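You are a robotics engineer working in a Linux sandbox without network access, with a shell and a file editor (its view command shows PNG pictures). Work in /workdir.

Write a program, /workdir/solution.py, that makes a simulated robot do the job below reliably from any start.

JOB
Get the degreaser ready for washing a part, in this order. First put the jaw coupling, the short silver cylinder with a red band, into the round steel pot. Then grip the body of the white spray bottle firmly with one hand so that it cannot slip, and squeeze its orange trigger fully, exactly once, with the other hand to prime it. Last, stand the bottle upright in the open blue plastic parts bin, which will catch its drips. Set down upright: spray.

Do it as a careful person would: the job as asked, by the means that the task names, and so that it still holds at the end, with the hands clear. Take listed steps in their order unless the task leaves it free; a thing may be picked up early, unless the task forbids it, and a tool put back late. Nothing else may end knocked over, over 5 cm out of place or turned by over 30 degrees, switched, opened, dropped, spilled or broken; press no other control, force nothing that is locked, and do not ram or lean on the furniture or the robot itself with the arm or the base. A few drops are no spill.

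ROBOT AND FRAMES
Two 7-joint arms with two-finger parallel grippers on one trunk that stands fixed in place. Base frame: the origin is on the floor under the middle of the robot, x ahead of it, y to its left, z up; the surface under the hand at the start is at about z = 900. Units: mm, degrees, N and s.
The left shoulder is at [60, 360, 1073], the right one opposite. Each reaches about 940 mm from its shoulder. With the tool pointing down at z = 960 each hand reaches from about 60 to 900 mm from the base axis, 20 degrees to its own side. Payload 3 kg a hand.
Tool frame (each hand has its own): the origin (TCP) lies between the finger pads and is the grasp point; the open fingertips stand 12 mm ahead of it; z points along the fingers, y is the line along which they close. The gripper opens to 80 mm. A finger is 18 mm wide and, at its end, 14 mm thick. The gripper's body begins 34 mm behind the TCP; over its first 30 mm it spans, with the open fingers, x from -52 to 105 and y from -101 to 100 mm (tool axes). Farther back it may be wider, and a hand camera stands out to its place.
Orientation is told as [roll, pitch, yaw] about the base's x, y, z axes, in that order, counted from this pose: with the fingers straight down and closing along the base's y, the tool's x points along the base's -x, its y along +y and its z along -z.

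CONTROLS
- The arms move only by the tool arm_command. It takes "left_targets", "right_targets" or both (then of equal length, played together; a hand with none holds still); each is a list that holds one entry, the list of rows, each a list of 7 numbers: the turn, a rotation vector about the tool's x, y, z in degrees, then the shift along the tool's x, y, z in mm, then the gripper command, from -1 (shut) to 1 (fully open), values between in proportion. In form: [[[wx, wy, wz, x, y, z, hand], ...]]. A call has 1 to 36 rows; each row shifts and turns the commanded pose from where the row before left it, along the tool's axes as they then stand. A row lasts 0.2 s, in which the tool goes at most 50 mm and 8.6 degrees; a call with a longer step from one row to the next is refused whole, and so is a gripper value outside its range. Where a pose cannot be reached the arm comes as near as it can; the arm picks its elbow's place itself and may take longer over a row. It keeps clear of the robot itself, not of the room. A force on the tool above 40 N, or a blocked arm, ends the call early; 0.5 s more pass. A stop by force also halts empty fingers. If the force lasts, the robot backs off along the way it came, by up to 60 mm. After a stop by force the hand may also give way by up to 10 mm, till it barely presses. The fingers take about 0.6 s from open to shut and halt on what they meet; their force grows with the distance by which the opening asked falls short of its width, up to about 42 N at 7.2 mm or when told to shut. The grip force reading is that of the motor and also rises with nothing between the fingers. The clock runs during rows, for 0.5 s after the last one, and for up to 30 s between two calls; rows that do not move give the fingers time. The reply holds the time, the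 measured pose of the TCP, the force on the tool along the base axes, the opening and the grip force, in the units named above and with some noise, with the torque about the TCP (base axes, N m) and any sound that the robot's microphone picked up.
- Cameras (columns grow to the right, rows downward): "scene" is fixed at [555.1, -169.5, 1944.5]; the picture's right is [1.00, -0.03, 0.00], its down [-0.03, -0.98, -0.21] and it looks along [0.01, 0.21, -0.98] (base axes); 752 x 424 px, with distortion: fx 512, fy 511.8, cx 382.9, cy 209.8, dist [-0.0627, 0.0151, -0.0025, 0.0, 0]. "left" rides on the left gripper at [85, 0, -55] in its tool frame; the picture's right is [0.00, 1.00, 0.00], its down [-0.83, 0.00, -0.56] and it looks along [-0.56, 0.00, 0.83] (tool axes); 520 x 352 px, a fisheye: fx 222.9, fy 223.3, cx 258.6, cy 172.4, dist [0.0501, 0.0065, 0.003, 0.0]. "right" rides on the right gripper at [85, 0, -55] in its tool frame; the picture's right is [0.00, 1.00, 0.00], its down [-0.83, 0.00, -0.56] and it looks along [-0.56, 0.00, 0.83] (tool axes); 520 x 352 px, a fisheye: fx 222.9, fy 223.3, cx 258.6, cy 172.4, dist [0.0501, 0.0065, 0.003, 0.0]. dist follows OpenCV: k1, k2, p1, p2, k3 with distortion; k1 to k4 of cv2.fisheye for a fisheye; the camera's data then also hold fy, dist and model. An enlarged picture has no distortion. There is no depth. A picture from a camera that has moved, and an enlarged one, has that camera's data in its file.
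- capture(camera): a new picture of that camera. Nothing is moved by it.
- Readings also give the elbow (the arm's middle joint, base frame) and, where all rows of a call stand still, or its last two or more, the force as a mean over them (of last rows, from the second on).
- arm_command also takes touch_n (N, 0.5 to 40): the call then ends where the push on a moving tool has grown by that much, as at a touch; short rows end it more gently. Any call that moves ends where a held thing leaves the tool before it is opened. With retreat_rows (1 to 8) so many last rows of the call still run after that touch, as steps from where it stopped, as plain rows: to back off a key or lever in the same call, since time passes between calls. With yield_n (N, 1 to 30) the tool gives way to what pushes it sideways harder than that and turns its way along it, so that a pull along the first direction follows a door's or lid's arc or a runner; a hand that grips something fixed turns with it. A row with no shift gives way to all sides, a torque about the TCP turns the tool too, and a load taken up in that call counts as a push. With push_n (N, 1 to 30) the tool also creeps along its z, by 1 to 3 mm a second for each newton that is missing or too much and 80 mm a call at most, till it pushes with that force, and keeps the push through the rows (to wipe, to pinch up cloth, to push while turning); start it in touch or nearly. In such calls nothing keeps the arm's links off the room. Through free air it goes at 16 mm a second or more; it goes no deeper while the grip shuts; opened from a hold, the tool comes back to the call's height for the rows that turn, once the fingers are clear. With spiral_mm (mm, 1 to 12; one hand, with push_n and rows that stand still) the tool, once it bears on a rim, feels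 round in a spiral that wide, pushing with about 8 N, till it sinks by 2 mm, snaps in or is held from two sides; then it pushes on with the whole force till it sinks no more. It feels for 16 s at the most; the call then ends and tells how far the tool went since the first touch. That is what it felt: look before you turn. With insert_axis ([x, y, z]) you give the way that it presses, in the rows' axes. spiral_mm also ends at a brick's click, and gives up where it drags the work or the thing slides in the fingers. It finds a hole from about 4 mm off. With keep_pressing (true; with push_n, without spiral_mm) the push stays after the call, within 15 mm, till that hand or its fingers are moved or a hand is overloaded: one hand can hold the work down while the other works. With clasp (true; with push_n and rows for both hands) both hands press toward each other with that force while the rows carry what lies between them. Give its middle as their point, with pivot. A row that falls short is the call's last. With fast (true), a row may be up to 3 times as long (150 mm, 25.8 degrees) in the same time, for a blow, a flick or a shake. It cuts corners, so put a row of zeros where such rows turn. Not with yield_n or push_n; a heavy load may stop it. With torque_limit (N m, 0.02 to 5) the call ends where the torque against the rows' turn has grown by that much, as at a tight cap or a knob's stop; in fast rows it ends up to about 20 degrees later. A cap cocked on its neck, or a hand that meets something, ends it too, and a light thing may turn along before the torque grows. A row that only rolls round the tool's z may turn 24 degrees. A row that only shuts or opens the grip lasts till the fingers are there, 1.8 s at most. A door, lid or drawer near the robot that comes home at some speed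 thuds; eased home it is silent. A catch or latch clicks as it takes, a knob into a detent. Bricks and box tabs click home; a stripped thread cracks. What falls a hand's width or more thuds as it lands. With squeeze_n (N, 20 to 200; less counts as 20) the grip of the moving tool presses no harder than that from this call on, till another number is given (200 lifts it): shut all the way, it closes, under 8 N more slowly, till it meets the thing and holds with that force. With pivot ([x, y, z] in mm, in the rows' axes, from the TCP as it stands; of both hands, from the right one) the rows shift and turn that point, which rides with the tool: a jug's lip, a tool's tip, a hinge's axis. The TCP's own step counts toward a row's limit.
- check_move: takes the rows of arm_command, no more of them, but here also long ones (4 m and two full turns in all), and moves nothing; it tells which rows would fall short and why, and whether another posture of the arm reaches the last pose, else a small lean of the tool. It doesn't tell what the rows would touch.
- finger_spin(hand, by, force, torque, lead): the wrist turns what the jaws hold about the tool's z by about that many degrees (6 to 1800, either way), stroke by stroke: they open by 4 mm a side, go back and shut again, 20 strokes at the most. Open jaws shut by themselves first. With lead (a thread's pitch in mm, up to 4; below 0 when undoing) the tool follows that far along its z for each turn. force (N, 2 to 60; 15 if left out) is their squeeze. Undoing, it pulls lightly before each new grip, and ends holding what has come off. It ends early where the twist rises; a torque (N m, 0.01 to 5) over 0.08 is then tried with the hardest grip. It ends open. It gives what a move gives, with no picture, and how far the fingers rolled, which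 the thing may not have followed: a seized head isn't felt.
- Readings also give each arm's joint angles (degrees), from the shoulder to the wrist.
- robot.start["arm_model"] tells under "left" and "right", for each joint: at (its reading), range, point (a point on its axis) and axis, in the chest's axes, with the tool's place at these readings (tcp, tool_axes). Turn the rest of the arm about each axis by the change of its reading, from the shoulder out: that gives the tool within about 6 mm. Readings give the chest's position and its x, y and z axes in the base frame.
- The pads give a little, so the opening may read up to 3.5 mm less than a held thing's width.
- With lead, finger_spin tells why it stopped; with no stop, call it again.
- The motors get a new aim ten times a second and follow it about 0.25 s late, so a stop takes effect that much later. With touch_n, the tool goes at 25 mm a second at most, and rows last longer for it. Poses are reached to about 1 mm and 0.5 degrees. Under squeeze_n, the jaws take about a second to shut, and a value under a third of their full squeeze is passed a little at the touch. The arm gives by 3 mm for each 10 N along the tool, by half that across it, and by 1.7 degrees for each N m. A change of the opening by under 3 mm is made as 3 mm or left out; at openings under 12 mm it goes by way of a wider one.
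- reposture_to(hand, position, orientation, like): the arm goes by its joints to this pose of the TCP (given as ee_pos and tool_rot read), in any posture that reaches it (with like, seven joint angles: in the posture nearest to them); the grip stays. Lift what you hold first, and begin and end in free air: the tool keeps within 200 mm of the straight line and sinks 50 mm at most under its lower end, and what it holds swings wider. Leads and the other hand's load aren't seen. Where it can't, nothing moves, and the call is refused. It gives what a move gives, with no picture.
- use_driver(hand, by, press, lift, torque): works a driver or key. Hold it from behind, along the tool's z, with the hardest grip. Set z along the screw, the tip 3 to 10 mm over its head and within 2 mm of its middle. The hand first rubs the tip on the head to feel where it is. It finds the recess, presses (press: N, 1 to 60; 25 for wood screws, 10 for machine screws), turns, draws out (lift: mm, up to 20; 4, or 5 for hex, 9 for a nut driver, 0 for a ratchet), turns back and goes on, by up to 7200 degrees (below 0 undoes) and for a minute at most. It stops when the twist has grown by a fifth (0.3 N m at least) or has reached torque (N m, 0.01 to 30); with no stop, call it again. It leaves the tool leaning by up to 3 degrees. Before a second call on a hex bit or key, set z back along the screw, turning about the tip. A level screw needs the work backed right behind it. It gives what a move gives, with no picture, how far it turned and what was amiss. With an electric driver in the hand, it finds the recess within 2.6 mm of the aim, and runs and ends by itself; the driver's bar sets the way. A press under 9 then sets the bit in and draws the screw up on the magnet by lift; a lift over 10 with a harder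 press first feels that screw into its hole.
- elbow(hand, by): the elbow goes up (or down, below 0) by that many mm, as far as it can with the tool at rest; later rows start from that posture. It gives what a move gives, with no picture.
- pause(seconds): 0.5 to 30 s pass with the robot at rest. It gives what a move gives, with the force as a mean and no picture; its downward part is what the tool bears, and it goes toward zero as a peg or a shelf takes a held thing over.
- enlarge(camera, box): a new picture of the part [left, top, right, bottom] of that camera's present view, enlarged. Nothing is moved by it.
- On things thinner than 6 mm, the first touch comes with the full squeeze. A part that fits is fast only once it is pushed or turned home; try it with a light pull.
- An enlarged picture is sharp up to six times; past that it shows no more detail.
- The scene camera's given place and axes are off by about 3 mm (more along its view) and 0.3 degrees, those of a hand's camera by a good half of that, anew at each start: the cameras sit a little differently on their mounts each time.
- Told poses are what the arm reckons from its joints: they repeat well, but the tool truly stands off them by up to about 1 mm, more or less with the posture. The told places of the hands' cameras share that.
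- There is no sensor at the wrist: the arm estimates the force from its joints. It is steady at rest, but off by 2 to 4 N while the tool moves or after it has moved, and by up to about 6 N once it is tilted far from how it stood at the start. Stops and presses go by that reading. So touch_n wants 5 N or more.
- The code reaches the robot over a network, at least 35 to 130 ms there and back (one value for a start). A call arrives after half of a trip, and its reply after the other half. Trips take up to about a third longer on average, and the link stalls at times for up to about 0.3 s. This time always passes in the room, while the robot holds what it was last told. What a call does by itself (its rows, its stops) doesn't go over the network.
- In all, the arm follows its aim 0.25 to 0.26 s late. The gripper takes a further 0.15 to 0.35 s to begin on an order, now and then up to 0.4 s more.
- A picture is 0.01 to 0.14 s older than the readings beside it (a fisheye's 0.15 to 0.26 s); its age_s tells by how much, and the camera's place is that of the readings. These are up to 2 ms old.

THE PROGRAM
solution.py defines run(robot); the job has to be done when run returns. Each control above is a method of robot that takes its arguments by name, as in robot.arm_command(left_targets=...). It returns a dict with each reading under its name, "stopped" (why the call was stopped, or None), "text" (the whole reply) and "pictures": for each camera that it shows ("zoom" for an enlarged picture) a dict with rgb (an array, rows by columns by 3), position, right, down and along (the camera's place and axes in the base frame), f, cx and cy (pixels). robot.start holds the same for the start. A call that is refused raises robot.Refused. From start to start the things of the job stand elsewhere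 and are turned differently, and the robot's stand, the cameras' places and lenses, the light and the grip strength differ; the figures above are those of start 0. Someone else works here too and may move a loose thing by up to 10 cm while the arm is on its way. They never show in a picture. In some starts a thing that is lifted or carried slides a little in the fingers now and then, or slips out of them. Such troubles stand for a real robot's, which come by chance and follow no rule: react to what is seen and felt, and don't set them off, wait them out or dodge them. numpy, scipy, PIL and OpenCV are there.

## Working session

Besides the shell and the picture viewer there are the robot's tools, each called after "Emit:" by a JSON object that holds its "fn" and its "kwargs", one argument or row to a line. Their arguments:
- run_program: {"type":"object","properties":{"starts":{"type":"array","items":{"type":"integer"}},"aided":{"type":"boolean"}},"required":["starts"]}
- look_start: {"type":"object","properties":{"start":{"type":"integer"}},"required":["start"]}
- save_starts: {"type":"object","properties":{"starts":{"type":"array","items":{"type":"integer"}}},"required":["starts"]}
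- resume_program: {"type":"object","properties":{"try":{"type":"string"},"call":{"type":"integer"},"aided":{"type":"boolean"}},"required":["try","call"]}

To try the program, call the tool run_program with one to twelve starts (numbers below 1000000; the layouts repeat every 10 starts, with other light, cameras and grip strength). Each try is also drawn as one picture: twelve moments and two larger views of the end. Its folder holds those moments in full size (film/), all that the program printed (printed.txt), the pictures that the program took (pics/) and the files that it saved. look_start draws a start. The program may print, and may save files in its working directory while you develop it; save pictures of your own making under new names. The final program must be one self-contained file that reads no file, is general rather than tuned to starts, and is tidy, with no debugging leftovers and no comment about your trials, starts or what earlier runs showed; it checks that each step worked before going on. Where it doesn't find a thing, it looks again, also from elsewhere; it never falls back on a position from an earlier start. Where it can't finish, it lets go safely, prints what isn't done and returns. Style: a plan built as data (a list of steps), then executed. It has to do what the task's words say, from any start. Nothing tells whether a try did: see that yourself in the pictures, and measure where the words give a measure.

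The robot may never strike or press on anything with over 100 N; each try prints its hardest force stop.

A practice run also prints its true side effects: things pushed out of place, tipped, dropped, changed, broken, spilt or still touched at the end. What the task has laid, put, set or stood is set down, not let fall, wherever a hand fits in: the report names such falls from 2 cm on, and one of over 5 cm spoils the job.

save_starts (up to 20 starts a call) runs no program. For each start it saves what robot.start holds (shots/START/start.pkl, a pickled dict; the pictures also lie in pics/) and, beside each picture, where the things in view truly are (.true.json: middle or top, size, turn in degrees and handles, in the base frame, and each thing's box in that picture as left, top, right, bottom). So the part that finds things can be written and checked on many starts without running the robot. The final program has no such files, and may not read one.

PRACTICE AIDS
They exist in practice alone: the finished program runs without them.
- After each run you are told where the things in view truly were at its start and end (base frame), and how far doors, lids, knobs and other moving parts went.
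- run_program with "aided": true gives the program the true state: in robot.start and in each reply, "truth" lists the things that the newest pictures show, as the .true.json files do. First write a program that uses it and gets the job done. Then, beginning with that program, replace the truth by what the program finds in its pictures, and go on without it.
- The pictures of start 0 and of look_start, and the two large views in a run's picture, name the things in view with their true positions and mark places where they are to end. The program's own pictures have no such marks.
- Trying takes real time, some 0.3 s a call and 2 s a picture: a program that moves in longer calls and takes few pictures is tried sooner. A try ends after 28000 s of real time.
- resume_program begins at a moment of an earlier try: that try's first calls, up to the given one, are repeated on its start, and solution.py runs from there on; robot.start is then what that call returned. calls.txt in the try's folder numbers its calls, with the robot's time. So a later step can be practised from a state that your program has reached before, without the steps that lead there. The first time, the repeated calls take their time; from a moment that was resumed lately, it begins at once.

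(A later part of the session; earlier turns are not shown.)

```bash
cd /workdir; cat src/50_job.py; cat dev/wrap.py build.sh
```

```text
# --------------------------------------------------------------------------------------------
# Doing the work
# --------------------------------------------------------------------------------------------

LOOKOUTS = [(520.0, 200.0, 1330.0, -20.0, 90.0), (640.0, 400.0, 1310.0, 10.0, 90.0)]  # left; mirrored
LOOK_FROM = {"coupling": (STANDOFF, 45.0), "bottle": (STANDOFF, 75.0, 45.0, 20.0)}
COUPLING_FLATS, COUPLING_SEATED = 38.0, 44.0  # held wider than the latter, it may twist out
FINGERS_IN_POT = 14.0  # how far the TCP gets below the pot's rim, with the coupling held by its flats
IN_POT = 35.0  # the coupling can only be this near the pot's middle by being in it
SLIDE_AT_MOST = 15.0
FIRM, TOUCH, SET_DOWN = 12.0, 8.0, 10.0

# How a hand that has gone in gets out again: its opening, how far it draws back, and the height
# that it first comes down to, so as not to catch on the bottle's trigger
Exit = namedtuple("Exit", "opening back height", defaults=[STANDOFF, np.inf])


def within(value, limits):
    return limits[0] <= value <= limits[1]


class Job:
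    """The robot's hands, what it knows of the bench, and its skills."""

    def __init__(self, robot):
        self.robot = robot
        self.hands = [Hand(robot, "left"), Hand(robot, "right")]
        self.hands[0].other, self.hands[1].other = self.hands[::-1]
        self.postures = deque(PARKED_POSTURES)
        self.bench = None
        self.potted = self.squeezed = self.primed = False
        self.exits = {}  # of the hands that have gone in to a thing, in the order of going in
        self.tried = []  # the grasps of the present action
        self.load = None  # the carry that is under way

    # ---- Looking ----

    def view(self, camera):
        return View(self.robot.capture(camera=camera)["pictures"][camera])

    def all_views(self):
        self.hands[0].settle()
        return {camera: self.view(camera) for camera in ("scene", "left", "right")}

    def sharpen(self, name, matches, views):
        """Measure a thing again in enlarged pictures."""
        cameras, sharp = {view: camera for camera, view in views.items()}, []
        for view, _, place in (match for match in matches if match[0] in cameras):
            pixels = view.project(placed(THINGS[name].outline, place))
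            middle, half = (pixels.min(0) + pixels.max(0)) / 2, 0.7 * np.ptp(pixels, axis=0).max()
            box = np.clip([middle - half, middle + half], 0, view.rgb.shape[1::-1]).astype(int)
            if np.ptp(box, axis=0).min() > 20:
                reply = self.robot.enlarge(camera=cameras[view], box=box.ravel().tolist())
                zoom = View(reply["pictures"]["zoom"], view.wood)
                sharp.append((zoom, *THINGS[name].measure(zoom, THINGS[name].confirm(zoom, place)[1])))
        return [match for match in sharp if match[1] > FAINT] or matches

    def survey(self):
        """Take both hands out of the way and find the things and the free room."""
        self.tried = []
        for hand in self.hands:
            self.park(hand)
        views = self.all_views()
        seen = list(views.values())
        found = {name: identify(name, seen) for name in THINGS if name != "coupling" or not self.potted}
        if found["bottle"]:
            found["bottle"] = self.sharpen("bottle", found["bottle"], views)
        for lookout in LOOKOUTS:
            for hand in self.hands:
                if not all(found.values()):
                    hand.move(hand.on_own_side(lookout))
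                    hand.settle()
                    seen.append(self.view(hand.name))
                    hand.move(hand.parking)
                    found = {name: matches or identify(name, seen) for name, matches in found.items()}
        missing = [name for name, matches in found.items() if not matches]
        if missing:
            raise Setback("not found: " + ", ".join(missing))
        places = {name: mean_place(matches) for name, matches in found.items()}
        if "coupling" in places and apart(places["coupling"], places["pot"]) < IN_POT:
            self.potted = True
            del places["coupling"]
        self.bench = Bench.mapped(places, seen)

    def look_for_changes(self, *names):
        """Look round the things' last places without moving. Tells whether any has been moved."""
        views, moved = list(self.all_views().values()), False
        for name in names:
            last = self.bench.things[name]
            matches = identify(name, views, last)
            if matches and apart(mean_place(matches), last) > 20.0:
                self.bench.things[name], moved = mean_place(matches), True
        return moved

    def sight(self, hand, name):
        """A thing's place as the hand's camera shows it; None if it isn't near its last place."""
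        hand.settle()
        view, thing, last = self.view(hand.name), THINGS[name], self.bench.things[name]
        if self.load is not None:
            held = held_place(hand.pose, self.load.grasp.grip)
            view.blank_out(placed(THINGS[self.load.thing].outline, held - [0.0, 0.0, 6.0, 0.0]))
        score, place = thing.measure(view, last)
        if score < FAINT:
            score, place = thing.measure(view, thing.confirm(view, last)[1])
        return place if score >= FAINT else None

    def track(self, hand, name):
        """Measure a thing's place again. Tells whether it is still there."""
        place = self.sight(hand, name)
        if place is not None:
            self.bench.things[name] = place
        return place is not None

    # ---- Going about ----

    def obstacles(self, hand):
        return self.bench.beside(hand.other)

    def park(self, hand):
        start, goal = hand.pose, hand.parking
        if np.linalg.norm(goal - start) > 15.0:
            way = self.bench and hand.arm.route(hand.joints, start, goal, self.obstacles(hand))
            for pose in way or [raised(start, max(goal[2] - start[2], 0.0)), goal]:
                hand.move(pose)
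        hand.take_posture(self.postures[0])

    def reach_for(self, grasp, name, planned):
        """Bring open fingers round a thing, looking at it again and again on the way in."""
        hand, grip, overhead = grasp
        heading = grip_pose(planned, grip)[3]
        self.tried.append(grasp)

        def target():
            return raised(grip_pose(self.bench.things[name], grip, heading), -grip.dip)

        obstacles = self.obstacles(hand)
        moves = moves_in(raised(target(), grip.dip), overhead, obstacles, obstacles.without(name))
        if np.isinf(hand.arm.trace(hand.joints, hand.pose, moves, MARGIN_AT_A_PINCH)[1][0]):
            raise DeadEnd(f"no clear way to the {name}")
        hand.open_to(grip.part.entry)
        hand.move(moves[0][0])
        for standoff in LOOK_FROM[name]:
            self.exits[hand] = Exit(grip.part.entry, STANDOFF - standoff)
            hand.move(backed(target(), standoff), LOADED if standoff == STANDOFF else SLOW)
            if not self.track(hand, name):
                raise Setback(f"the {name} is no longer where it was")
            if name == "bottle" and abs(wrap(self.bench.things[name][3] - planned[3])) > 15.0:
                raise Setback("the bottle has been turned")
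        self.exits[hand] = Exit(grip.part.entry)
        if hand.feel(target(), TOUCH) > 4.0:
            raise Setback(f"touched something on the way to the {grip.part.name}")
        place = self.sight(hand, name)
        if place is None or apart(place, self.bench.things[name]) > 12.0:
            raise Setback(f"the {name} has shifted")
        self.exits[hand] = Exit(grip.part.entry, height=hand.pose[2])
        hand.move(raised(hand.pose, grip.dip), CREEP)

    def withdraw(self):
        """Set down whatever is carried, let go, and draw the hands back, the last one first."""
        load, self.load = self.load, None
        if load is not None:
            hand = load.grasp.hand
            hand.settle()
            if hand.holds():
                hand.feel(raised(hand.pose, -300.0), SET_DOWN)
        while self.exits:
            hand, way = self.exits.popitem()
            hand.open_to(way.opening)
            if within(hand.pose[2] - way.height, (3.0, SLIDE_AT_MOST + 8.0)):
                hand.feel(backed(raised(hand.pose, way.height - hand.pose[2]), 3.0), 2 * TOUCH)
            hand.move(backed(hand.pose, way.back), SLOW)

    # ---- Carrying ----

    def seat_coupling(self, hand):
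        """While the coupling sits badly in the fingers, turn it on the spot and grip it afresh."""
        start, turns = hand.pose, np.array([40.0, -40.0, 25.0, -25.0, 12.0, -12.0])
        turned = start + np.outer(turns, [0, 0, 0, 1, 0])
        moves = [(turned, self.obstacles(hand).without("coupling"), None)]
        cost = hand.arm.trace(hand.joints, start, moves)[1] - abs(turns) / 5.0
        for _ in range(4):
            if hand.width > COUPLING_SEATED and np.isfinite(cost.min()):
                hand.move(turned[np.argmin(cost)], LOADED)
                hand.open_to(76.0)
                hand.move(start, LOADED)
                hand.shut()

    def way_for(self, carry):
        """The carry, with its target turned if need be, and its waypoints from here; or two Nones."""
        hand = carry.grasp.hand
        for margin, turn in product((0.0, MARGIN_AT_A_PINCH), (0.0, 20.0, -20.0)):
            turned = carry._replace(target=carry.target + [0.0, 0.0, 0.0, turn])
            way = way_over(turned, hand.joints, hand.pose, self.obstacles(hand), margin)
            if way is not None:
                return turned, way
        return None, None

    def lower(self, hand, goal):
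        """Lower a held thing till it touches. Tells whether that was near the goal; if not, it is raised again."""
        start = hand.pose
        if hand.feel(goal, SET_DOWN) < SLIDE_AT_MOST + 8.0 or not hand.holds():
            return True
        hand.move(start, SLOW)
        return False

    def lower_into_pot(self, carry):
        hand, grip, _ = carry.grasp

        def over_pot(height):
            pose = grip_pose(np.append(self.bench.things["pot"][:3], carry.target[3]), grip)
            return raised(pose, height - pose[2])

        rim = TABLE_Z + POT_HEIGHT
        depth = FINGERS_IN_POT - 0.9 * max(hand.width - COUPLING_FLATS, 0.0) - (90.0 - grip.tilt) / 6.0
        for clearance in (18.0, 12.0):
            if not self.track(hand, "pot"):
                hand.move(raised(hand.pose, grip_pose(carry.target, grip)[2] + LIFTS["coupling"][0] - hand.pose[2]), SLOW)
                return False
            hand.move(over_pot(rim + COUPLING_HEIGHT + clearance), SLOW)
        return self.lower(hand, over_pot(rim - depth))

    def deliver(self, carry):
        """Stand the held thing on its target, following a container that is moved. Tells whether it did."""
        hand, grip, _ = carry.grasp
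        for _ in range(3):
            if carry.container is not None:
                carry = carry._replace(target=np.append(self.bench.things[carry.container][:2], carry.target[2:]))
            carry, way = self.way_for(carry)
            if way is None:
                return False
            for pose in way:
                hand.move(pose, SLOW if pose is way[0] else LOADED)
            if not hand.holds():
                raise Setback(f"the {carry.thing} has slipped out")
            if carry.container == "pot":
                if self.lower_into_pot(carry):
                    return True
                self.look_for_changes("pot")
            elif carry.container is None or not self.look_for_changes("bin"):
                down = grip_pose(carry.target, grip)
                if grip.part is NECK:
                    self.exits[hand] = Exit(NECK.loose, height=down[2] - grip.dip)
                if self.lower(hand, raised(down, -8.0)):
                    return True
        return False

    def carry(self, carry):
        (hand, grip, _), name = carry.grasp, carry.thing
        self.reach_for(carry.grasp, name, carry.source)
        hand.shut()
        if name == "coupling":
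            self.seat_coupling(hand)
        if not within(hand.width, grip.part.widths):
            raise Setback(f"the {grip.part.name} isn't between the fingers")
        source = np.append(self.bench.things[name][:3], carry.source[3])
        if self.way_for(carry)[1] is None:
            raise DeadEnd(f"no clear way on with the {name}")
        self.load, self.exits[hand] = carry, Exit(max(grip.part.loose, hand.width + 4.0))
        if not self.deliver(carry):
            self.deliver(carry._replace(target=source, container=None))
            raise Setback(f"the {name} couldn't be set down where it was meant to go")
        if not hand.holds():
            raise Setback(f"the {name} has slipped out")
        self.load = None
        self.bench.things[name] = held_place(hand.pose, grip)
        self.bench.things[name][2] = carry.target[2]
        self.withdraw()
        if not self.track(hand, name):
            raise Setback(f"the {name} doesn't stand where it was set down")
        if carry.container == "pot":
            self.potted = self.track(hand, "pot") and apart(self.bench.things["pot"], self.bench.things[name]) < IN_POT

    # ---- Priming ----

    def prime(self, way):
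        holder, squeezer = way.hold.hand, way.squeeze.hand
        planned = self.bench.things["bottle"]
        self.reach_for(way.hold, "bottle", planned)
        if not within(holder.shut(), BODY.widths) or holder.squeeze < FIRM:
            raise Setback("the bottle's body isn't held firmly")
        self.reach_for(way.squeeze, "bottle", planned)
        holder.settle()
        if not within(holder.width, BODY.widths) or holder.squeeze < FIRM:
            raise Setback("the bottle's body is no longer held firmly")
        middle = squeezer.pose
        drawn = way.squeeze.grip._replace(u=12.5)
        squeezer.move(grip_pose(self.bench.things["bottle"], drawn, middle[3]), CREEP)
        self.squeezed = True
        if squeezer.shut() > TRIGGER.widths[1]:
            squeezer.shut()
        self.primed = within(squeezer.width, TRIGGER.widths)
        self.squeezed = squeezer.width >= TRIGGER.widths[0]
        squeezer.open_to(WIDE_OPEN)
        squeezer.move(middle, CREEP)
        self.withdraw()




# ======== development logging only ========
import time as _time, pickle as _pickle, builtins as _b, traceback as _tb
_log=open('log.txt','w',buffering=1); _T={}; _now=[0.0]; _n=[0]
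def L(*a): _b.print(f'[{_n[0]:3d} {_now[0]:5.0f}]',*a,file=_log)
def print(*a): L('PRINT',*a); _b.print(*a)
_NAMES={'jaw coupling':'coupling','oil pot':'pot','degreaser spray':'bottle','blue parts bin':'bin'}
def _truth(r):
    for t in r.get('truth') or []:
        n=_NAMES.get(t['name'])
        if t['name']=='degreaser spray trigger': _T['trigger']=t['now']
        if not n: continue
        c=t.get('centre',t.get('top')); z=t['foot_top_z'][0] if 'foot_top_z' in t else 900.
        p=np.array([c[0],c[1],z,t['yaw']],float)
        if n=='bottle': p[3]=(p[3]+360)%360-180; p[:2]-=3.0*unit(p[3])[:2]
        if n=='bin': p[3]=wrap(p[3]-90)
        _C[n]=np.array(c,float); _T[n]=p; _T[n+'_tilt']=t.get('tilt',0)
def _err(n,p):
    if n not in _T: return ''
    e=p-_T[n]; e[3]=wrap(e[3]) if n in('bottle','bin') else 0
    return f'err {np.round(e,1).tolist()} tilt {_T[n+"_tilt"]}'
class _Robot:
    def __init__(s,r): s._r=r; s.start=r.start; s.Refused=r.Refused; s.pics=[]; _truth(r.start)
    def __getattr__(s,k):
        def f(**kw):
            _n[0]+=1; r=getattr(s._r,k)(**kw); _now[0]=r.get('time_s',_now[0]); _truth(r)
            if r.get('stopped') and 'as much as was asked' not in r['stopped']: L('STOP',r['stopped'])
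            for line in r['text'].splitlines():
                if line.startswith('heard') or 'leant' in line: L(line)
            if r.get('pictures'): s.pics.append((_n[0],k,kw,r['pictures'],dict(_T)))
            return r
        return f
def _patch(cls,name,after):
    f=getattr(cls,name)
    def g(self,*a,**k):
        t=_time.process_time(); r=f(self,*a,**k); after(self,r,_time.process_time()-t,*a,**k); return r
    setattr(cls,name,g)
_patch(Job,'survey',lambda s,r,t: [L('survey',n,np.round(p).tolist(),_err(n,p)) for n,p in s.bench.things.items()]+[L('  cpu',round(t,1),'joints',[np.round(np.degrees(h.joints)).tolist() for h in s.hands])])
_patch(Job,'sight',lambda s,r,t,h,n,*a: L('track',h.name,n,r is not None,np.round(s.bench.things[n] if r is None else r).tolist(),_err(n,s.bench.things[n] if r is None else r),'tcp z',h.pose[2]))
_patch(Job,'look_for_changes',lambda s,r,t,*ns: L('changes',r,[(n,_err(n,s.bench.things[n])) for n in ns]))
_patch(Hand,'shut',lambda s,r,t: L('shut',s.name,r,s.squeeze))
_patch(Hand,'feel',lambda s,r,t,goal,force: L('feel',s.name,'left',round(r,1),'z',s.pose[2],'w',s.width,s.reading[s.name+'_force']))
class _Free:
    def cases(s,c): return s
    def gap(s,b,table=True): return np.full(len(b),999.)
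_mv=Hand.move
def _move(self,goal,step=FAST):
    far=np.linalg.norm(goal-self.pose)>60
    if far: j,c=self.arm.trace(self.joints,self.pose,[(goal,_Free(),None)]); 
    try: _mv(self,goal,step)
    finally:
        if far: L('move',self.name,np.round(goal).tolist(),'off',round(float(np.linalg.norm(goal-self.pose)),1),'dq',np.round(np.degrees(abs(self.joints-j[0]).max())),'w',self.width)
Hand.move=_move
def _G(g): return f'{g.hand.name} {g.grip.part.name.split()[-1]} turn {g.grip.turn} tilt {g.grip.tilt} over {g.overhead:.0f}'
def _say(a):
    _cur[0]=a
    if isinstance(a,Carry): return f'CARRY {a.thing} {_G(a.grasp)} {np.round(a.source).tolist()} -> {np.round(a.target).tolist()} {a.container}'
    return f'PRIME {_G(a.hold)} | {_G(a.squeeze)}'
_cur=[None]; _C={}; _last=[None]
_snd=Hand._send
def _send(self,rows,**o):
    r=_snd(self,rows,**o); a=_cur[0]
    if isinstance(a,Carry) and a.grasp.hand is self and a.thing in _C and self.grip_order==-1:
        rel=(_C[a.thing]-self.pose[:3])@np.array([unit(self.pose[3]),unit(self.pose[3]+90),[0,0,1]]).T
        now=np.array([*rel,_T[a.thing+'_tilt']])
        if _last[0] is None or abs(now-_last[0]).max()>1.9: L('  inhand',np.round(now).tolist(),'z',self.pose[2],'w',self.width); _last[0]=now
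    return r
Hand._send=_send
for _k,_f in list(SKILLS.items()):
    SKILLS[_k]=lambda job,a,_f=_f:(L(_say(a)),_f(job,a))
_run=run
def run(robot):
    r=_Robot(robot)
    try: _run(r)
    except Exception: L(_tb.format_exc()); raise
    finally:
        for p in r.pics:
            for pic in p[3].values(): pic['rgb']=cv2.imencode('.png',pic['rgb'])[1]
        _pickle.dump(r.pics,open('pics.pkl','wb'))
#!/bin/bash
# build.sh [dev]
cd /workdir; cat src/*.py > solution.py; [ "$1" = dev ] && cat dev/wrap.py >> solution.py; python -m py_compile solution.py; wc -l solution.py
```

```bash
cd /workdir; cut -c1-170 runs/026_start54/log.txt | sed -n 1,400p | grep -vE "^\[.*\] move" | tail -150
```

```text
[ 41    72] track right coupling True [627.0, -40.0, 906.0, 0.0] err [-0.7, -0.5, 0.0, 0.0] tilt 0 tcp z 1076.2
[ 43    74] track right pot True [629.0, -39.0, 900.0, 0.0] err [-0.8, -0.5, 0.0, 0.0] tilt 0 tcp z 1076.2
[ 53    82] survey pot [630.0, -35.0, 900.0, 0.0] err [-0.3, 3.6, 0.0, 0.0] tilt 0
[ 53    82] survey bottle [797.0, -143.0, 900.0, 105.0] err [4.6, 2.0, 0.0, 0.5] tilt 0
[ 53    82] survey bin [848.0, 169.0, 900.0, -15.0] err [-0.9, 2.4, 0.0, -2.4] tilt 0
[ 53    82]   cpu 4.6 joints [[-0.0, -52.0, -8.0, 129.0, -6.0, 103.0, -7.0], [-0.0, -52.0, -8.0, 129.0, -6.0, 103.0, -6.0]]
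[ 53    82] PRINT Done: put the jaw coupling into the pot
[ 53    82] CARRY bottle right neck turn 153 tilt 180 over 150 [797.0, -143.0, 900.0, 105.0] -> [480.0, -105.0, 900.0, 120.0] None
[ 58   112] track right bottle True [794.0, -140.0, 900.0, 106.0] err [1.6, 5.3, 0.0, 0.8] tilt 0 tcp z 1097.3
[ 61   115] track right bottle True [794.0, -142.0, 900.0, 106.0] err [1.3, 2.5, 0.0, 0.8] tilt 0 tcp z 1097.0
[ 64   118] track right bottle True [794.0, -143.0, 900.0, 105.0] err [1.0, 1.6, 0.0, 0.2] tilt 0 tcp z 1097.2
[ 67   121] track right bottle True [794.0, -144.0, 900.0, 105.0] err [1.0, 0.5, 0.0, 0.2] tilt 0 tcp z 1097.5
[ 68   123] feel right left 1.1 z 1097.2 w 64.5 [-1.0, 0.2, 0.8]
[ 70   124] track right bottle True [794.0, -144.0, 900.0, 106.0] err [0.0, -0.0, 0.0, 0.6] tilt 0 tcp z 1096.8
[ 71   127]   inhand [13.0, -2.0, -62.0, 0.0] z 1097.1 w 22.2
[ 71   127] shut right 22.2 29.0
[ 72   128]   inhand [14.0, -1.0, -64.0, 2.0] z 1126.9 w 16.9
[ 77   140] feel right left 10.0 z 1099.0 w 16.7 [-1.6, 5.1, 0.9]
[ 81   146] track right bottle True [478.0, -98.0, 900.0, 119.0] err [0.5, 3.5, 0.0, 0.3] tilt 0 tcp z 1098.7
[ 89   154] survey pot [630.0, -36.0, 900.0, 0.0] err [-0.4, 3.5, 0.0, 0.0] tilt 0
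[ 89   154] survey bottle [478.0, -102.0, 900.0, 119.0] err [0.5, -0.8, 0.0, 0.4] tilt 0
[ 89   154] survey bin [849.0, 171.0, 900.0, -15.0] err [0.4, 3.5, 0.0, -1.9] tilt 0
[ 89   154]   cpu 5.1 joints [[-0.0, -52.0, -8.0, 129.0, -6.0, 103.0, -7.0], [-1.0, -52.0, -7.0, 129.0, -6.0, 103.0, -7.0]]
[ 89   154] PRIME right body turn 0 tilt 30 over 150 | left trigger turn -90 tilt 15 over 150
[ 94   172] track right bottle True [478.0, -101.0, 900.0, 117.0] err [0.5, 0.4, 0.0, -2.3] tilt 0 tcp z 1054.4
[ 97   174] track right bottle True [477.0, -102.0, 900.0, 120.0] err [-0.4, 0.1, 0.0, 1.0] tilt 0 tcp z 1037.1
[100   177] track right bottle True [476.0, -100.0, 900.0, 118.0] err [-1.4, 1.9, 0.0, -1.3] tilt 0 tcp z 1022.7
[103   180] track right bottle True [477.0, -101.0, 900.0, 117.0] err [-0.7, 0.6, 0.0, -1.9] tilt 0 tcp z 1008.9
[104   182] feel right left 0.6 z 999.2 w 79.9 [-1.1, 1.6, -1.6]
[106   184] track right bottle True [478.0, -101.0, 900.0, 115.0] err [0.8, 0.9, 0.0, -4.1] tilt 0 tcp z 999.2
[107   186] shut right 54.3 28.4
[111   195] track left bottle True [478.0, -103.0, 900.0, 119.0] err [1.3, -0.2, 0.0, 1.2] tilt 0 tcp z 1135.0
[114   198] track left bottle True [476.0, -103.0, 900.0, 118.0] err [-0.7, -0.8, 0.0, -0.3] tilt 0 tcp z 1125.4
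[117   200] track left bottle True [476.0, -104.0, 900.0, 119.0] err [-0.7, -1.6, 0.0, 1.1] tilt 0 tcp z 1118.0
[120   203] track left bottle True [475.0, -104.0, 900.0, 117.0] err [-1.6, -1.3, 0.0, -0.6] tilt 0 tcp z 1111.5
[121   206] feel left left 0.9 z 1107.0 w 80.1 [-1.0, 6.6, -1.5]
[123   207] track left bottle True [474.0, -105.0, 900.0, 119.0] err [-2.3, -2.0, 0.0, 0.6] tilt 0 tcp z 1107.0
[126   211] heard: click
[126   211] shut left 51.3 29.2
[146   240] survey pot [630.0, -36.0, 900.0, 0.0] err [-0.4, 3.4, 0.0, 0.0] tilt 0
[146   240] survey bottle [476.0, -101.0, 900.0, 118.0] err [-0.3, 0.5, 0.0, 0.3] tilt 0
[146   240] survey bin [850.0, 171.0, 900.0, -14.0] err [1.3, 4.2, 0.0, -1.5] tilt 0
[146   240]   cpu 5.3 joints [[-0.0, -52.0, -8.0, 129.0, -6.0, 103.0, -7.0], [-1.0, -52.0, -8.0, 129.0, -6.0, 103.0, -6.0]]
[146   240] PRINT Done: hold the bottle and squeeze its trigger once
[146   240] CARRY bottle left neck turn 268 tilt 180 over 150 [476.0, -101.0, 900.0, 118.0] -> [850.0, 171.0, 904.0, 190.0] bin
[151   257] track left bottle True [476.0, -102.0, 900.0, 115.0] err [-0.0, -0.7, 0.0, -3.1] tilt 0 tcp z 1082.8
[154   259] track left bottle True [477.0, -102.0, 900.0, 113.0] err [0.7, -0.7, 0.0, -4.6] tilt 0 tcp z 1083.2
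[157   262] track left bottle True [477.0, -102.0, 900.0, 116.0] err [0.4, 0.1, 0.0, -2.4] tilt 0 tcp z 1082.6
[160   265] track left bottle True [479.0, -101.0, 900.0, 117.0] err [2.5, 0.4, 0.0, -0.7] tilt 0 tcp z 1083.8
[161   267] feel left left 0.6 z 1082.5 w 64.0 [-0.6, 1.6, -5.9]
[163   268] track left bottle False [479.0, -101.0, 900.0, 117.0] err [2.5, 0.4, 0.0, -0.7] tilt 0 tcp z 1082.3
[163   268] PRINT Setback: the bottle has shifted
[168   273] changes False [('pot', 'err [-0.4, 3.4, 0.0, 0.0] tilt 0'), ('bottle', 'err [2.5, 0.4, 0.0, -0.7] tilt 0'), ('bin', 'err [1.3, 4.2, 0.0, -1.5] tilt 0')]
[179   285] survey pot [630.0, -35.0, 900.0, 0.0] err [-0.3, 3.5, 0.0, 0.0] tilt 0
[179   285] survey bottle [476.0, -101.0, 900.0, 118.0] err [-0.2, 0.4, 0.0, 0.1] tilt 0
[179   285] survey bin [849.0, 175.0, 900.0, -13.0] err [0.0, 7.8, 0.0, -0.5] tilt 0
[179   285]   cpu 4.4 joints [[-0.0, -52.0, -8.0, 129.0, -6.0, 103.0, -7.0], [-1.0, -52.0, -8.0, 129.0, -6.0, 103.0, -6.0]]
[179   285] CARRY bottle left neck turn 268 tilt 180 over 150 [476.0, -101.0, 900.0, 118.0] -> [849.0, 175.0, 904.0, 191.0] bin
[183   299] track left bottle True [477.0, -102.0, 900.0, 118.0] err [0.5, -0.3, 0.0, 0.1] tilt 0 tcp z 1082.9
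[186   302] track left bottle True [478.0, -102.0, 900.0, 115.0] err [1.3, -0.3, 0.0, -3.3] tilt 0 tcp z 1082.9
[189   305] track left bottle True [477.0, -102.0, 900.0, 114.0] err [0.4, -0.3, 0.0, -3.8] tilt 0 tcp z 1082.7
[192   307] track left bottle True [479.0, -101.0, 900.0, 117.0] err [2.5, 0.4, 0.0, -0.9] tilt 0 tcp z 1083.3
[193   309] feel left left 0.6 z 1082.7 w 64.0 [0.6, 1.0, -3.8]
[195   310] track left bottle False [479.0, -101.0, 900.0, 117.0] err [2.5, 0.4, 0.0, -0.9] tilt 0 tcp z 1082.7
[195   310] PRINT Setback: the bottle has shifted
[200   315] changes False [('pot', 'err [-0.3, 3.5, 0.0, 0.0] tilt 0'), ('bottle', 'err [2.5, 0.4, 0.0, -0.9] tilt 0'), ('bin', 'err [0.0, 7.8, 0.0, -0.5] tilt 0')]
[211   327] survey pot [630.0, -35.0, 900.0, 0.0] err [-0.4, 3.6, 0.0, 0.0] tilt 0
[211   327] survey bottle [476.0, -101.0, 900.0, 118.0] err [-0.2, 0.6, 0.0, -0.3] tilt 0
[211   327] survey bin [849.0, 175.0, 900.0, -12.0] err [0.0, 8.3, 0.0, 0.5] tilt 0
[211   327]   cpu 4.8 joints [[-0.0, -52.0, -8.0, 129.0, -6.0, 103.0, -7.0], [-1.0, -52.0, -8.0, 129.0, -6.0, 103.0, -6.0]]
[211   327] CARRY bottle left neck turn 268 tilt 180 over 0 [476.0, -101.0, 900.0, 118.0] -> [849.0, 175.0, 904.0, 192.0] bin
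[215   340] track left bottle True [475.0, -103.0, 900.0, 111.0] err [-1.1, -1.5, 0.0, -6.6] tilt 0 tcp z 1083.7
[218   343] track left bottle True [478.0, -102.0, 900.0, 116.0] err [1.6, 0.0, 0.0, -2.1] tilt 0 tcp z 1082.7
[221   346] track left bottle True [478.0, -102.0, 900.0, 116.0] err [1.6, 0.0, 0.0, -2.4] tilt 0 tcp z 1082.2
[224   349] track left bottle True [479.0, -101.0, 900.0, 117.0] err [2.3, 0.6, 0.0, -1.3] tilt 0 tcp z 1083.4
[225   351] feel left left 0.8 z 1082.5 w 64.0 [-1.4, 2.3, -4.7]
[227   352] track left bottle False [479.0, -101.0, 900.0, 117.0] err [2.3, 0.6, 0.0, -1.3] tilt 0 tcp z 1082.4
[227   352] PRINT Setback: the bottle has shifted
[232   357] changes False [('pot', 'err [-0.4, 3.6, 0.0, 0.0] tilt 0'), ('bottle', 'err [2.3, 0.6, 0.0, -1.3] tilt 0'), ('bin', 'err [0.0, 8.3, 0.0, 0.5] tilt 0')]
[242   367] survey pot [630.0, -36.0, 900.0, 0.0] err [-0.0, 3.0, 0.0, 0.0] tilt 0
[242   367] survey bottle [476.0, -101.0, 900.0, 118.0] err [-0.3, 0.4, 0.0, 0.1] tilt 0
[242   367] survey bin [849.0, 175.0, 900.0, -12.0] err [0.0, 8.3, 0.0, 0.5] tilt 0
[242   367]   cpu 4.3 joints [[0.0, -52.0, -8.0, 129.0, -6.0, 103.0, -6.0], [-1.0, -52.0, -8.0, 129.0, -6.0, 103.0, -6.0]]
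[242   367] CARRY bottle left neck turn 284 tilt 180 over 150 [476.0, -101.0, 900.0, 118.0] -> [849.0, 175.0, 904.0, 180.0] bin
[246   381] track left bottle True [478.0, -101.0, 900.0, 121.0] err [1.6, 1.0, 0.0, 2.8] tilt 0 tcp z 1083.2
[249   384] track left bottle True [479.0, -100.0, 900.0, 121.0] err [2.2, 1.6, 0.0, 2.8] tilt 0 tcp z 1082.7
[252   387] track left bottle True [479.0, -100.0, 900.0, 117.0] err [2.2, 1.6, 0.0, -1.2] tilt 0 tcp z 1083.0
[255   389] track left bottle True [479.0, -100.0, 900.0, 118.0] err [3.0, 1.6, 0.0, 0.1] tilt 0 tcp z 1082.6
[256   392] feel left left 1.0 z 1083.6 w 64.0 [-1.2, 1.3, -5.4]
[258   393] track left bottle False [479.0, -100.0, 900.0, 118.0] err [3.0, 1.6, 0.0, 0.1] tilt 0 tcp z 1083.6
[258   393] PRINT Setback: the bottle has shifted
[263   398] changes False [('pot', 'err [-0.0, 3.0, 0.0, 0.0] tilt 0'), ('bottle', 'err [3.0, 1.6, 0.0, 0.1] tilt 0'), ('bin', 'err [0.0, 8.3, 0.0, 0.5] tilt 0')]
[273   408] survey pot [630.0, -36.0, 900.0, 0.0] err [-0.1, 3.0, 0.0, 0.0] tilt 0
[273   408] survey bottle [476.0, -101.0, 900.0, 118.0] err [-0.5, 0.5, 0.0, -0.2] tilt 0
[273   408] survey bin [849.0, 175.0, 900.0, -13.0] err [0.0, 8.3, 0.0, 0.0] tilt 0
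[273   408]   cpu 4.5 joints [[1.0, -52.0, -9.0, 129.0, -7.0, 103.0, -6.0], [-1.0, -52.0, -8.0, 129.0, -6.0, 103.0, -6.0]]
[273   408] CARRY bottle left neck turn 284 tilt 180 over 150 [476.0, -101.0, 900.0, 118.0] -> [849.0, 175.0, 904.0, 179.0] bin
[277   423] track left bottle True [477.0, -101.0, 900.0, 121.0] err [0.6, 0.5, 0.0, 3.0] tilt 0 tcp z 1082.9
[280   426] track left bottle True [479.0, -100.0, 900.0, 121.0] err [2.1, 1.8, 0.0, 3.1] tilt 0 tcp z 1082.8
[283   428] track left bottle True [479.0, -100.0, 900.0, 118.0] err [2.5, 1.8, 0.0, 0.4] tilt 0 tcp z 1083.2
[286   431] track left bottle True [480.0, -100.0, 900.0, 119.0] err [3.3, 2.1, 0.0, 0.6] tilt 0 tcp z 1082.8
[287   433] feel left left 0.7 z 1082.7 w 64.0 [-2.4, 3.0, -5.0]
[289   434] track left bottle False [480.0, -100.0, 900.0, 119.0] err [3.3, 2.1, 0.0, 0.6] tilt 0 tcp z 1082.7
[289   434] PRINT Setback: the bottle has shifted
[294   439] changes False [('pot', 'err [-0.1, 3.0, 0.0, 0.0] tilt 0'), ('bottle', 'err [3.3, 2.1, 0.0, 0.6] tilt 0'), ('bin', 'err [0.0, 8.3, 0.0, 0.0] tilt 0')]
[305   451] survey pot [630.0, -36.0, 900.0, 0.0] err [-0.0, 3.1, 0.0, 0.0] tilt 0
[305   451] survey bottle [476.0, -101.0, 900.0, 118.0] err [-0.4, 0.6, 0.0, -0.3] tilt 0
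[305   451] survey bin [849.0, 175.0, 900.0, -14.0] err [0.0, 8.0, 0.0, -0.9] tilt 0
[305   451]   cpu 4.5 joints [[-0.0, -52.0, -8.0, 129.0, -6.0, 103.0, -7.0], [-1.0, -52.0, -8.0, 129.0, -6.0, 103.0, -6.0]]
[305   451] CARRY bottle left neck turn 284 tilt 180 over 150 [476.0, -101.0, 900.0, 118.0] -> [849.0, 175.0, 904.0, 178.0] bin
[309   476] track left bottle True [478.0, -100.0, 900.0, 121.0] err [1.9, 1.5, 0.0, 2.9] tilt 0 tcp z 1082.9
[312   479] track left bottle True [479.0, -100.0, 900.0, 120.0] err [2.3, 1.2, 0.0, 2.3] tilt 0 tcp z 1083.2
[315   482] track left bottle True [478.0, -100.0, 900.0, 117.0] err [1.1, 1.2, 0.0, -1.3] tilt 0 tcp z 1082.7
[318   484] track left bottle False [478.0, -100.0, 900.0, 117.0] err [1.1, 1.2, 0.0, -1.3] tilt 0 tcp z 1083.6
[318   484] PRINT Setback: the bottle is no longer where it was
[323   489] changes False [('pot', 'err [-0.0, 3.1, 0.0, 0.0] tilt 0'), ('bottle', 'err [1.1, 1.2, 0.0, -1.3] tilt 0'), ('bin', 'err [0.0, 8.0, 0.0, -0.9] tilt 0')]
[334   500] survey pot [630.0, -36.0, 900.0, 0.0] err [-0.3, 3.5, 0.0, 0.0] tilt 0
[334   500] survey bottle [476.0, -101.0, 900.0, 118.0] err [-0.4, 0.6, 0.0, 0.0] tilt 0
[334   500] survey bin [849.0, 175.0, 900.0, -13.0] err [0.0, 7.8, 0.0, -0.5] tilt 0
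[334   500]   cpu 4.4 joints [[-0.0, -52.0, -8.0, 129.0, -7.0, 103.0, -6.0], [-1.0, -52.0, -8.0, 129.0, -6.0, 103.0, -6.0]]
[334   500] CARRY bottle right neck turn 180 tilt 180 over 150 [476.0, -101.0, 900.0, 118.0] -> [480.0, -285.0, 900.0, -100.0] None
[339   527] track right bottle True [475.0, -99.0, 900.0, 118.0] err [-1.2, 2.2, 0.0, 0.3] tilt 0 tcp z 1097.2
[342   530] track right bottle True [475.0, -100.0, 900.0, 119.0] err [-1.2, 1.2, 0.0, 1.4] tilt 0 tcp z 1096.8
[345   533] track right bottle True [476.0, -101.0, 900.0, 118.0] err [-0.1, 0.6, 0.0, 0.3] tilt 0 tcp z 1096.7
[348   535] track right bottle True [477.0, -102.0, 900.0, 118.0] err [0.2, -0.0, 0.0, 0.0] tilt 0 tcp z 1097.5
[349   537] feel right left 1.3 z 1097.5 w 64.0 [-1.4, -0.1, 1.1]
[351   538] track right bottle True [476.0, -100.0, 900.0, 118.0] err [0.4, 1.2, 0.0, 0.3] tilt 0 tcp z 1097.4
[352   541]   inhand [12.0, -0.0, -62.0, 0.0] z 1097.3 w 24.0
[352   541] shut right 24.0 29.0
[352   541] PRINT Setback: the bottle's neck isn't between the fingers
[358   548] changes False [('pot', 'err [-0.3, 3.5, 0.0, 0.0] tilt 0'), ('bottle', 'err [1.2, -0.0, 0.0, 0.0] tilt 0'), ('bin', 'err [0.0, 7.8, 0.0, -0.5] tilt 0')]
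[368   559] survey pot [630.0, -36.0, 900.0, 0.0] err [-0.4, 3.3, 0.0, 0.0] tilt 0
[368   559] survey bottle [475.0, -101.0, 900.0, 118.0] err [-0.4, 0.9, 0.0, -0.3] tilt 0
[368   559] survey bin [847.0, 174.0, 900.0, -13.0] err [-2.2, 6.9, 0.0, 0.4] tilt 0
[368   559]   cpu 4.4 joints [[-0.0, -52.0, -8.0, 129.0, -7.0, 103.0, -6.0], [-1.0, -52.0, -7.0, 129.0, -6.0, 103.0, -7.0]]
[368   559] CARRY bottle right neck turn 180 tilt 180 over 150 [475.0, -101.0, 900.0, 118.0] -> [480.0, -285.0, 900.0, -100.0] None
[372   585] track right bottle True [475.0, -99.0, 900.0, 118.0] err [-0.8, 2.8, 0.0, -0.3] tilt 0 tcp z 1097.0
[375   588] track right bottle True [475.0, -100.0, 900.0, 118.0] err [-0.4, 2.1, 0.0, -0.3] tilt 0 tcp z 1096.7
[378   590] track right bottle True [476.0, -101.0, 900.0, 118.0] err [0.4, 1.0, 0.0, -0.0] tilt 0 tcp z 1096.5
[381   593] track right bottle True [476.0, -101.0, 900.0, 118.0] err [0.4, 1.0, 0.0, -0.5] tilt 0 tcp z 1097.1
[382   595] feel right left 1.4 z 1097.7 w 63.8 [0.0, 0.1, 0.2]
[384   596] track right bottle True [475.0, -99.0, 900.0, 118.0] err [0.2, 1.2, 0.0, -0.0] tilt 1 tcp z 1097.7
[385   600] shut right 24.2 29.3
[385   600] PRINT Setback: the bottle's neck isn't between the fingers
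[391   605] changes False [('pot', 'err [-0.4, 3.3, 0.0, 0.0] tilt 0'), ('bottle', 'err [1.4, 0.1, 0.0, 0.5] tilt 0'), ('bin', 'err [-2.2, 6.9, 0.0, 0.4] tilt 0')]
[401   617] survey pot [630.0, -36.0, 900.0, 0.0] err [-0.1, 2.8, 0.0, 0.0] tilt 0
[401   617] survey bottle [474.0, -100.0, 900.0, 117.0] err [0.1, 0.3, 0.0, -0.3] tilt 0
[401   617] survey bin [848.0, 174.0, 900.0, -14.0] err [-0.7, 7.2, 0.0, -0.9] tilt 0
[401   617]   cpu 4.5 joints [[-0.0, -52.0, -8.0, 129.0, -7.0, 103.0, -6.0], [-1.0, -52.0, -7.0, 129.0, -6.0, 103.0, -7.0]]
[401   617] PRINT Not done: stand the bottle in the bin
```

```bash
cd /workdir; cat dev/pp.py dev/util.py; python dev/pp.py runs/026_start54 /tmp/a.png 160,163,195,258,318,351,384 2>&1 | tail -3
```

```text
# pp.py run_folder out.png call,call,... : a sheet of the program's pictures
import sys,pickle,cv2,numpy as np
P=pickle.load(open(sys.argv[1]+'/pics.pkl','rb')); want=list(map(int,sys.argv[3].split(',')))
ims=[]
for n,k,kw,pics,T in P:
    if n in want:
        for c,p in pics.items():
            im=cv2.imdecode(p['rgb'],1)[...,::-1].copy(); im=cv2.resize(im,(520,int(im.shape[0]*520/im.shape[1]))); 
            pad=np.zeros((352,520,3),np.uint8); pad[:min(352,len(im))]=im[:352]
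            cv2.putText(pad,f'{n} {c}',(5,20),0,0.6,(0,255,255),2); ims.append(pad)
while len(ims)%3: ims.append(np.zeros_like(ims[0]))
cv2.imwrite(sys.argv[2],np.vstack([np.hstack(ims[i:i+3]) for i in range(0,len(ims),3)]))
import json,pickle,glob,os,sys,time
import numpy as np, cv2
def load(*parts):
    g={}
    src=''.join(open(p).read() for p in sorted(glob.glob('/workdir/src/*.py')) if not parts or os.path.basename(p)[:2] in parts)
    open('/tmp/cat_src.py','w').write(src)
    exec(compile(src,'/tmp/cat_src.py','exec'),g); return g
NAMES={'jaw coupling':'coupling','oil pot':'pot','degreaser spray':'bottle','blue parts bin':'bin'}
def places(things):
    out={}
    for t in things:
        n=NAMES.get(t['name'])
        if not n: continue
        c=t.get('centre',t.get('top')); z=t['foot_top_z'][0] if 'foot_top_z' in t else 900.
        p=np.array([c[0],c[1],z,t['yaw']],float)
        if n=='bottle':
            p[3]=(p[3]+360)%360-180; p[:2]-=3.0*np.array([np.cos(np.radians(p[3])),np.sin(np.radians(p[3]))])
        if n=='bin': p[3]=(p[3]-90+180)%360-180
        out[n]=p
    return out
def shot(i):
    d=pickle.load(open(f'/workdir/shots/{i}/start.pkl','rb')); T=[]
    for c in ['scene','left','right']: T+=json.load(open(f'/workdir/shots/{i}/pics/000_{c}.true.json'))['things']
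    return d,places(T)
```

View /tmp/a.png

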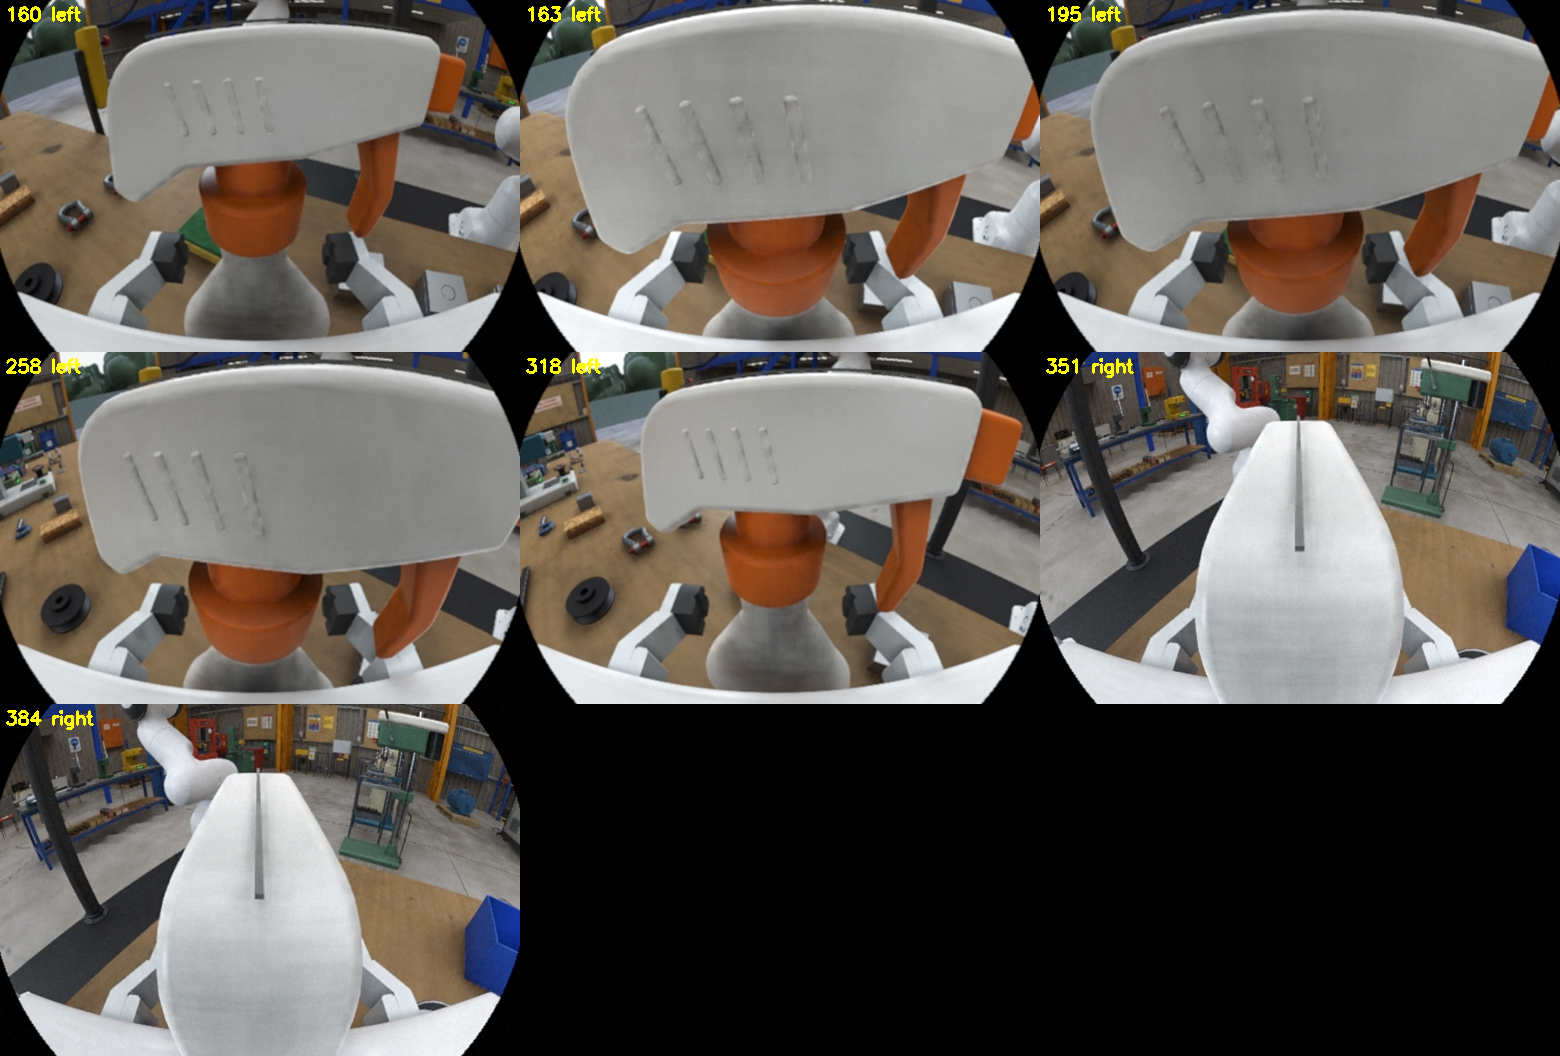

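```bash
cd /workdir; cat dev/cage.py; python dev/cage.py 026; cat dev/trk.py; cat dev/slips.py; python dev/slips.py 026
```

```text
import sys,re,glob
for f in sorted(sum((glob.glob(f'runs/{p}*/log.txt') for p in sys.argv[1:]),[])):
    out=[];cur=None
    for l in open(f):
        t=l[12:].strip()
        if t.startswith('CARRY bottle'): w=t.split(); cur=[f'{w[2][0]}{int(w[5])-180}']; out.append(cur); k=0
        elif t.startswith(('CARRY','PRIME')): cur=None
        elif cur is None: continue
        elif t.startswith('shut'): cur.append('w'+t.split()[2])
        elif t.startswith('inhand'):
            v=eval(re.search(r'\[.*?\]',t)[0]); k+=1
            if v[3]>2 or k>1: cur.append(str([int(x) for x in v]).replace(' ',''))
        elif t.startswith('RESULT'): cur.append('='+str([int(x) for x in eval(re.search(r'\[.*?\]',t)[0])]).replace(' ',''))
        elif 'Setback' in t or t.startswith('STOP'): cur.append(t[:60])
    print(f.split('/')[1],' | '.join(' '.join(c) for c in out))
026_start22 r0 PRINT Setback: the bottle has shifted | r-27 w15.6
026_start26 r0 w16.6 | l-27 w16.3 | l-27 w16.3 | l-27 w15.9 | l-27 w15.9 | l-27 w15.9 | l-27 w15.9 | l-27 w15.9 | l-27 w15.9 | l-27 w16.6 | l-27 w15.9 | l-27 w15.9 | l-27 w15.9 | l-27 w16.3 | l-27 w15.9 | l-27 w16.3 | l-27 w16.3 | l-27 w15.9 | l-27 w16.3
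026_start34 r-27 w15.8 | l88 w15.2
026_start37 l-27 w14.9 | l0 w16.8
026_start39 r-27 w15.8 | l27 w15.8
026_start52 r0 w23.5 PRINT Setback: the bottle's neck isn't between the fingers | r-27 w16.1
026_start53 r-88 w14.5 | l27 w16.3 | l27 w15.6
026_start54 r-27 w22.2 [14,-1,-64,2] | l88 PRINT Setback: the bottle has shifted | l88 PRINT Setback: the bottle has shifted | l88 PRINT Setback: the bottle has shifted | l104 PRINT Setback: the bottle has shifted | l104 PRINT Setback: the bottle has shifted | l104 PRINT Setback: the bottle is no longer where it was | r0 w24.0 PRINT Setback: the bottle's neck isn't between the fingers | r0 w24.2 PRINT Setback: the bottle's neck isn't between the fingers
026_start56 r0 w24.8 PRINT Setback: the bottle's neck isn't between the fingers | r-27 w16.6 | r-60 w15.0
026_start57 l-27 w16.4 | l0 w17.5
026_start58 r-27 PRINT Setback: the bottle has shifted | l-88 w14.8 | l-27 w16.8
026_start59 r-27 PRINT Setback: the bottle has shifted | r88 w15.9 | l27 w16.6
import sys,re,glob,collections,numpy as np
D=collections.defaultdict(list)
for f in sorted(sum((glob.glob(f'runs/{p}*/log.txt') for p in sys.argv[1:]),[])):
    cur=None;k=0
    for l in open(f):
        t=l[12:].strip()
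        m=re.search(r'err (\[.*?\]) tilt ([\d.]+)',t)
        if t.startswith('survey') and m and float(m[2])<3: D['survey '+t.split()[1]].append(eval(m[1]))
        if t.startswith('PRIME'): cur='hold';k=0
        elif t.startswith('CARRY'): w=t.split(); cur=w[3]+(w[5].lstrip('-') if w[3]=='neck' else '');k=0
        elif t.startswith('shut') and cur=='hold': cur='trig';k=0
        elif t.startswith('shut'): k=10
        elif t.startswith('track') and cur and ' True ' in t and m and float(m[2])<3:
            D[f'{cur} {t.split()[2]} {k:02d}'].append(eval(m[1])); k+=1
for k in sorted(D):
    e=np.array(D[k]); d=np.hypot(e[:,0],e[:,1]); y=abs(e[:,3])
    print(f'{k:24s} n {len(e):3d}  xy med {np.median(d):4.1f} p90 {np.percentile(d,90):4.1f} max {d.max():5.1f} | yaw med {np.median(y):4.1f} p90 {np.percentile(y,90):4.1f} max {y.max():5.1f}')
import sys,re,glob
for f in sorted(sum((glob.glob(f'runs/{p}*/log.txt') for p in sys.argv[1:]),[])):
    out=[];cur=None
    for l in open(f):
        t=l[12:].strip()
        if t.startswith('CARRY'):
            w=t.split(); cur=dict(n=f'{w[3][:4]}{w[5]}/{w[7]}>{w[-1][:3]}',first=None,last=None,ev='',w=0); out.append(cur)
        elif t.startswith('PRIME'): cur=None; out.append(dict(n='PRIME',first=None,ev=''))
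        elif cur is None: continue
        elif t.startswith('inhand'):
            v=eval(re.search(r'\[.*?\]',t)[0]); z=float(re.search(r'z ([\d.]+)',t)[1]); w=float(t.split()[-1])
            if cur['first'] is None: cur['first']=v; cur['z0']=z
            if w>12 and 'OUT' not in cur['ev']: cur['last']=v
            elif 'OUT' in cur['ev'] and '@' not in cur['ev']: cur['ev']+=f'@{z-cur["z0"]:.0f} t{v[3]:.0f}'
        elif t.startswith('shut'): cur['w']=t.split()[2]
        elif 'left the tool' in t and t.startswith('STOP'): cur['ev']+='OUT'
    s=[]
    for c in out:
        if c['n']=='PRIME': s.append('P')
        elif c['first'] is not None:
            d=c['first'][2]-c['last'][2] if c['last'] else 0
            s.append(f"{c['n']}[w{c['w']}{f' slid{d:.0f}' if d>2 else ''} {c['ev']}]".replace(' ]',']'))
    print(f.split('/')[1],' '.join(s))
026_start22 coup0/75>pot[w38.0 OUT@111 t0] coup0/90>pot[w38.0 OUT@76 t0] coup0/90>pot[w38.0 OUT@53 t0] coup0/75>pot[w38.0] P neck153/180>bin[w15.6]
026_start26 coup0/90>pot[w37.7] neck180/180>Non[w16.6]
026_start34 coup0/90>pot[w37.8 OUT@96 t0] coup0/90>pot[w37.8] neck153/180>Non[w15.8] P neck268/180>bin[w15.2]
026_start37 neck153/180>Non[w14.9] coup0/90>pot[w37.9] P neck180/180>bin[w16.8]
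026_start39 coup0/75>pot[w37.9 OUT@105 t0] coup0/75>pot[w37.9 slid4] neck153/180>Non[w15.8] P
026_start52 coup0/75>pot[w37.8] P neck180/180>bin[w23.5] neck153/180>bin[w16.1]
026_start53 coup0/90>pot[w37.9 OUT@58 t0] coup0/90>pot[w37.9 OUT@112 t0] coup0/90>pot[w37.9 OUT@103 t0] coup0/75>pot[w37.9 slid4] neck92/180>Non[w14.5] neck207/180>Non[w16.3] P
026_start54 coup0/90>pot[w38.5] neck153/180>Non[w22.2] P neck180/180>Non[w24.0]
026_start56 coup0/90>pot[w37.9] neck180/180>Non[w24.8] neck153/180>Non[w16.6] P neck120/180>bin[w15.0]
026_start57 neck153/180>Non[w16.4] coup0/90>pot[w38.2 slid8] P neck180/180>bin[w17.5]
026_start58 coup0/75>pot[w37.9] P neck92/180>Non[w14.8] neck153/180>bin[w16.8]
026_start59 coup0/75>pot[w38.0 OUT@48 t0] coup0/75>pot[w38.0] neck268/180>Non[w15.9] P neck207/180>bin[w16.6]
```

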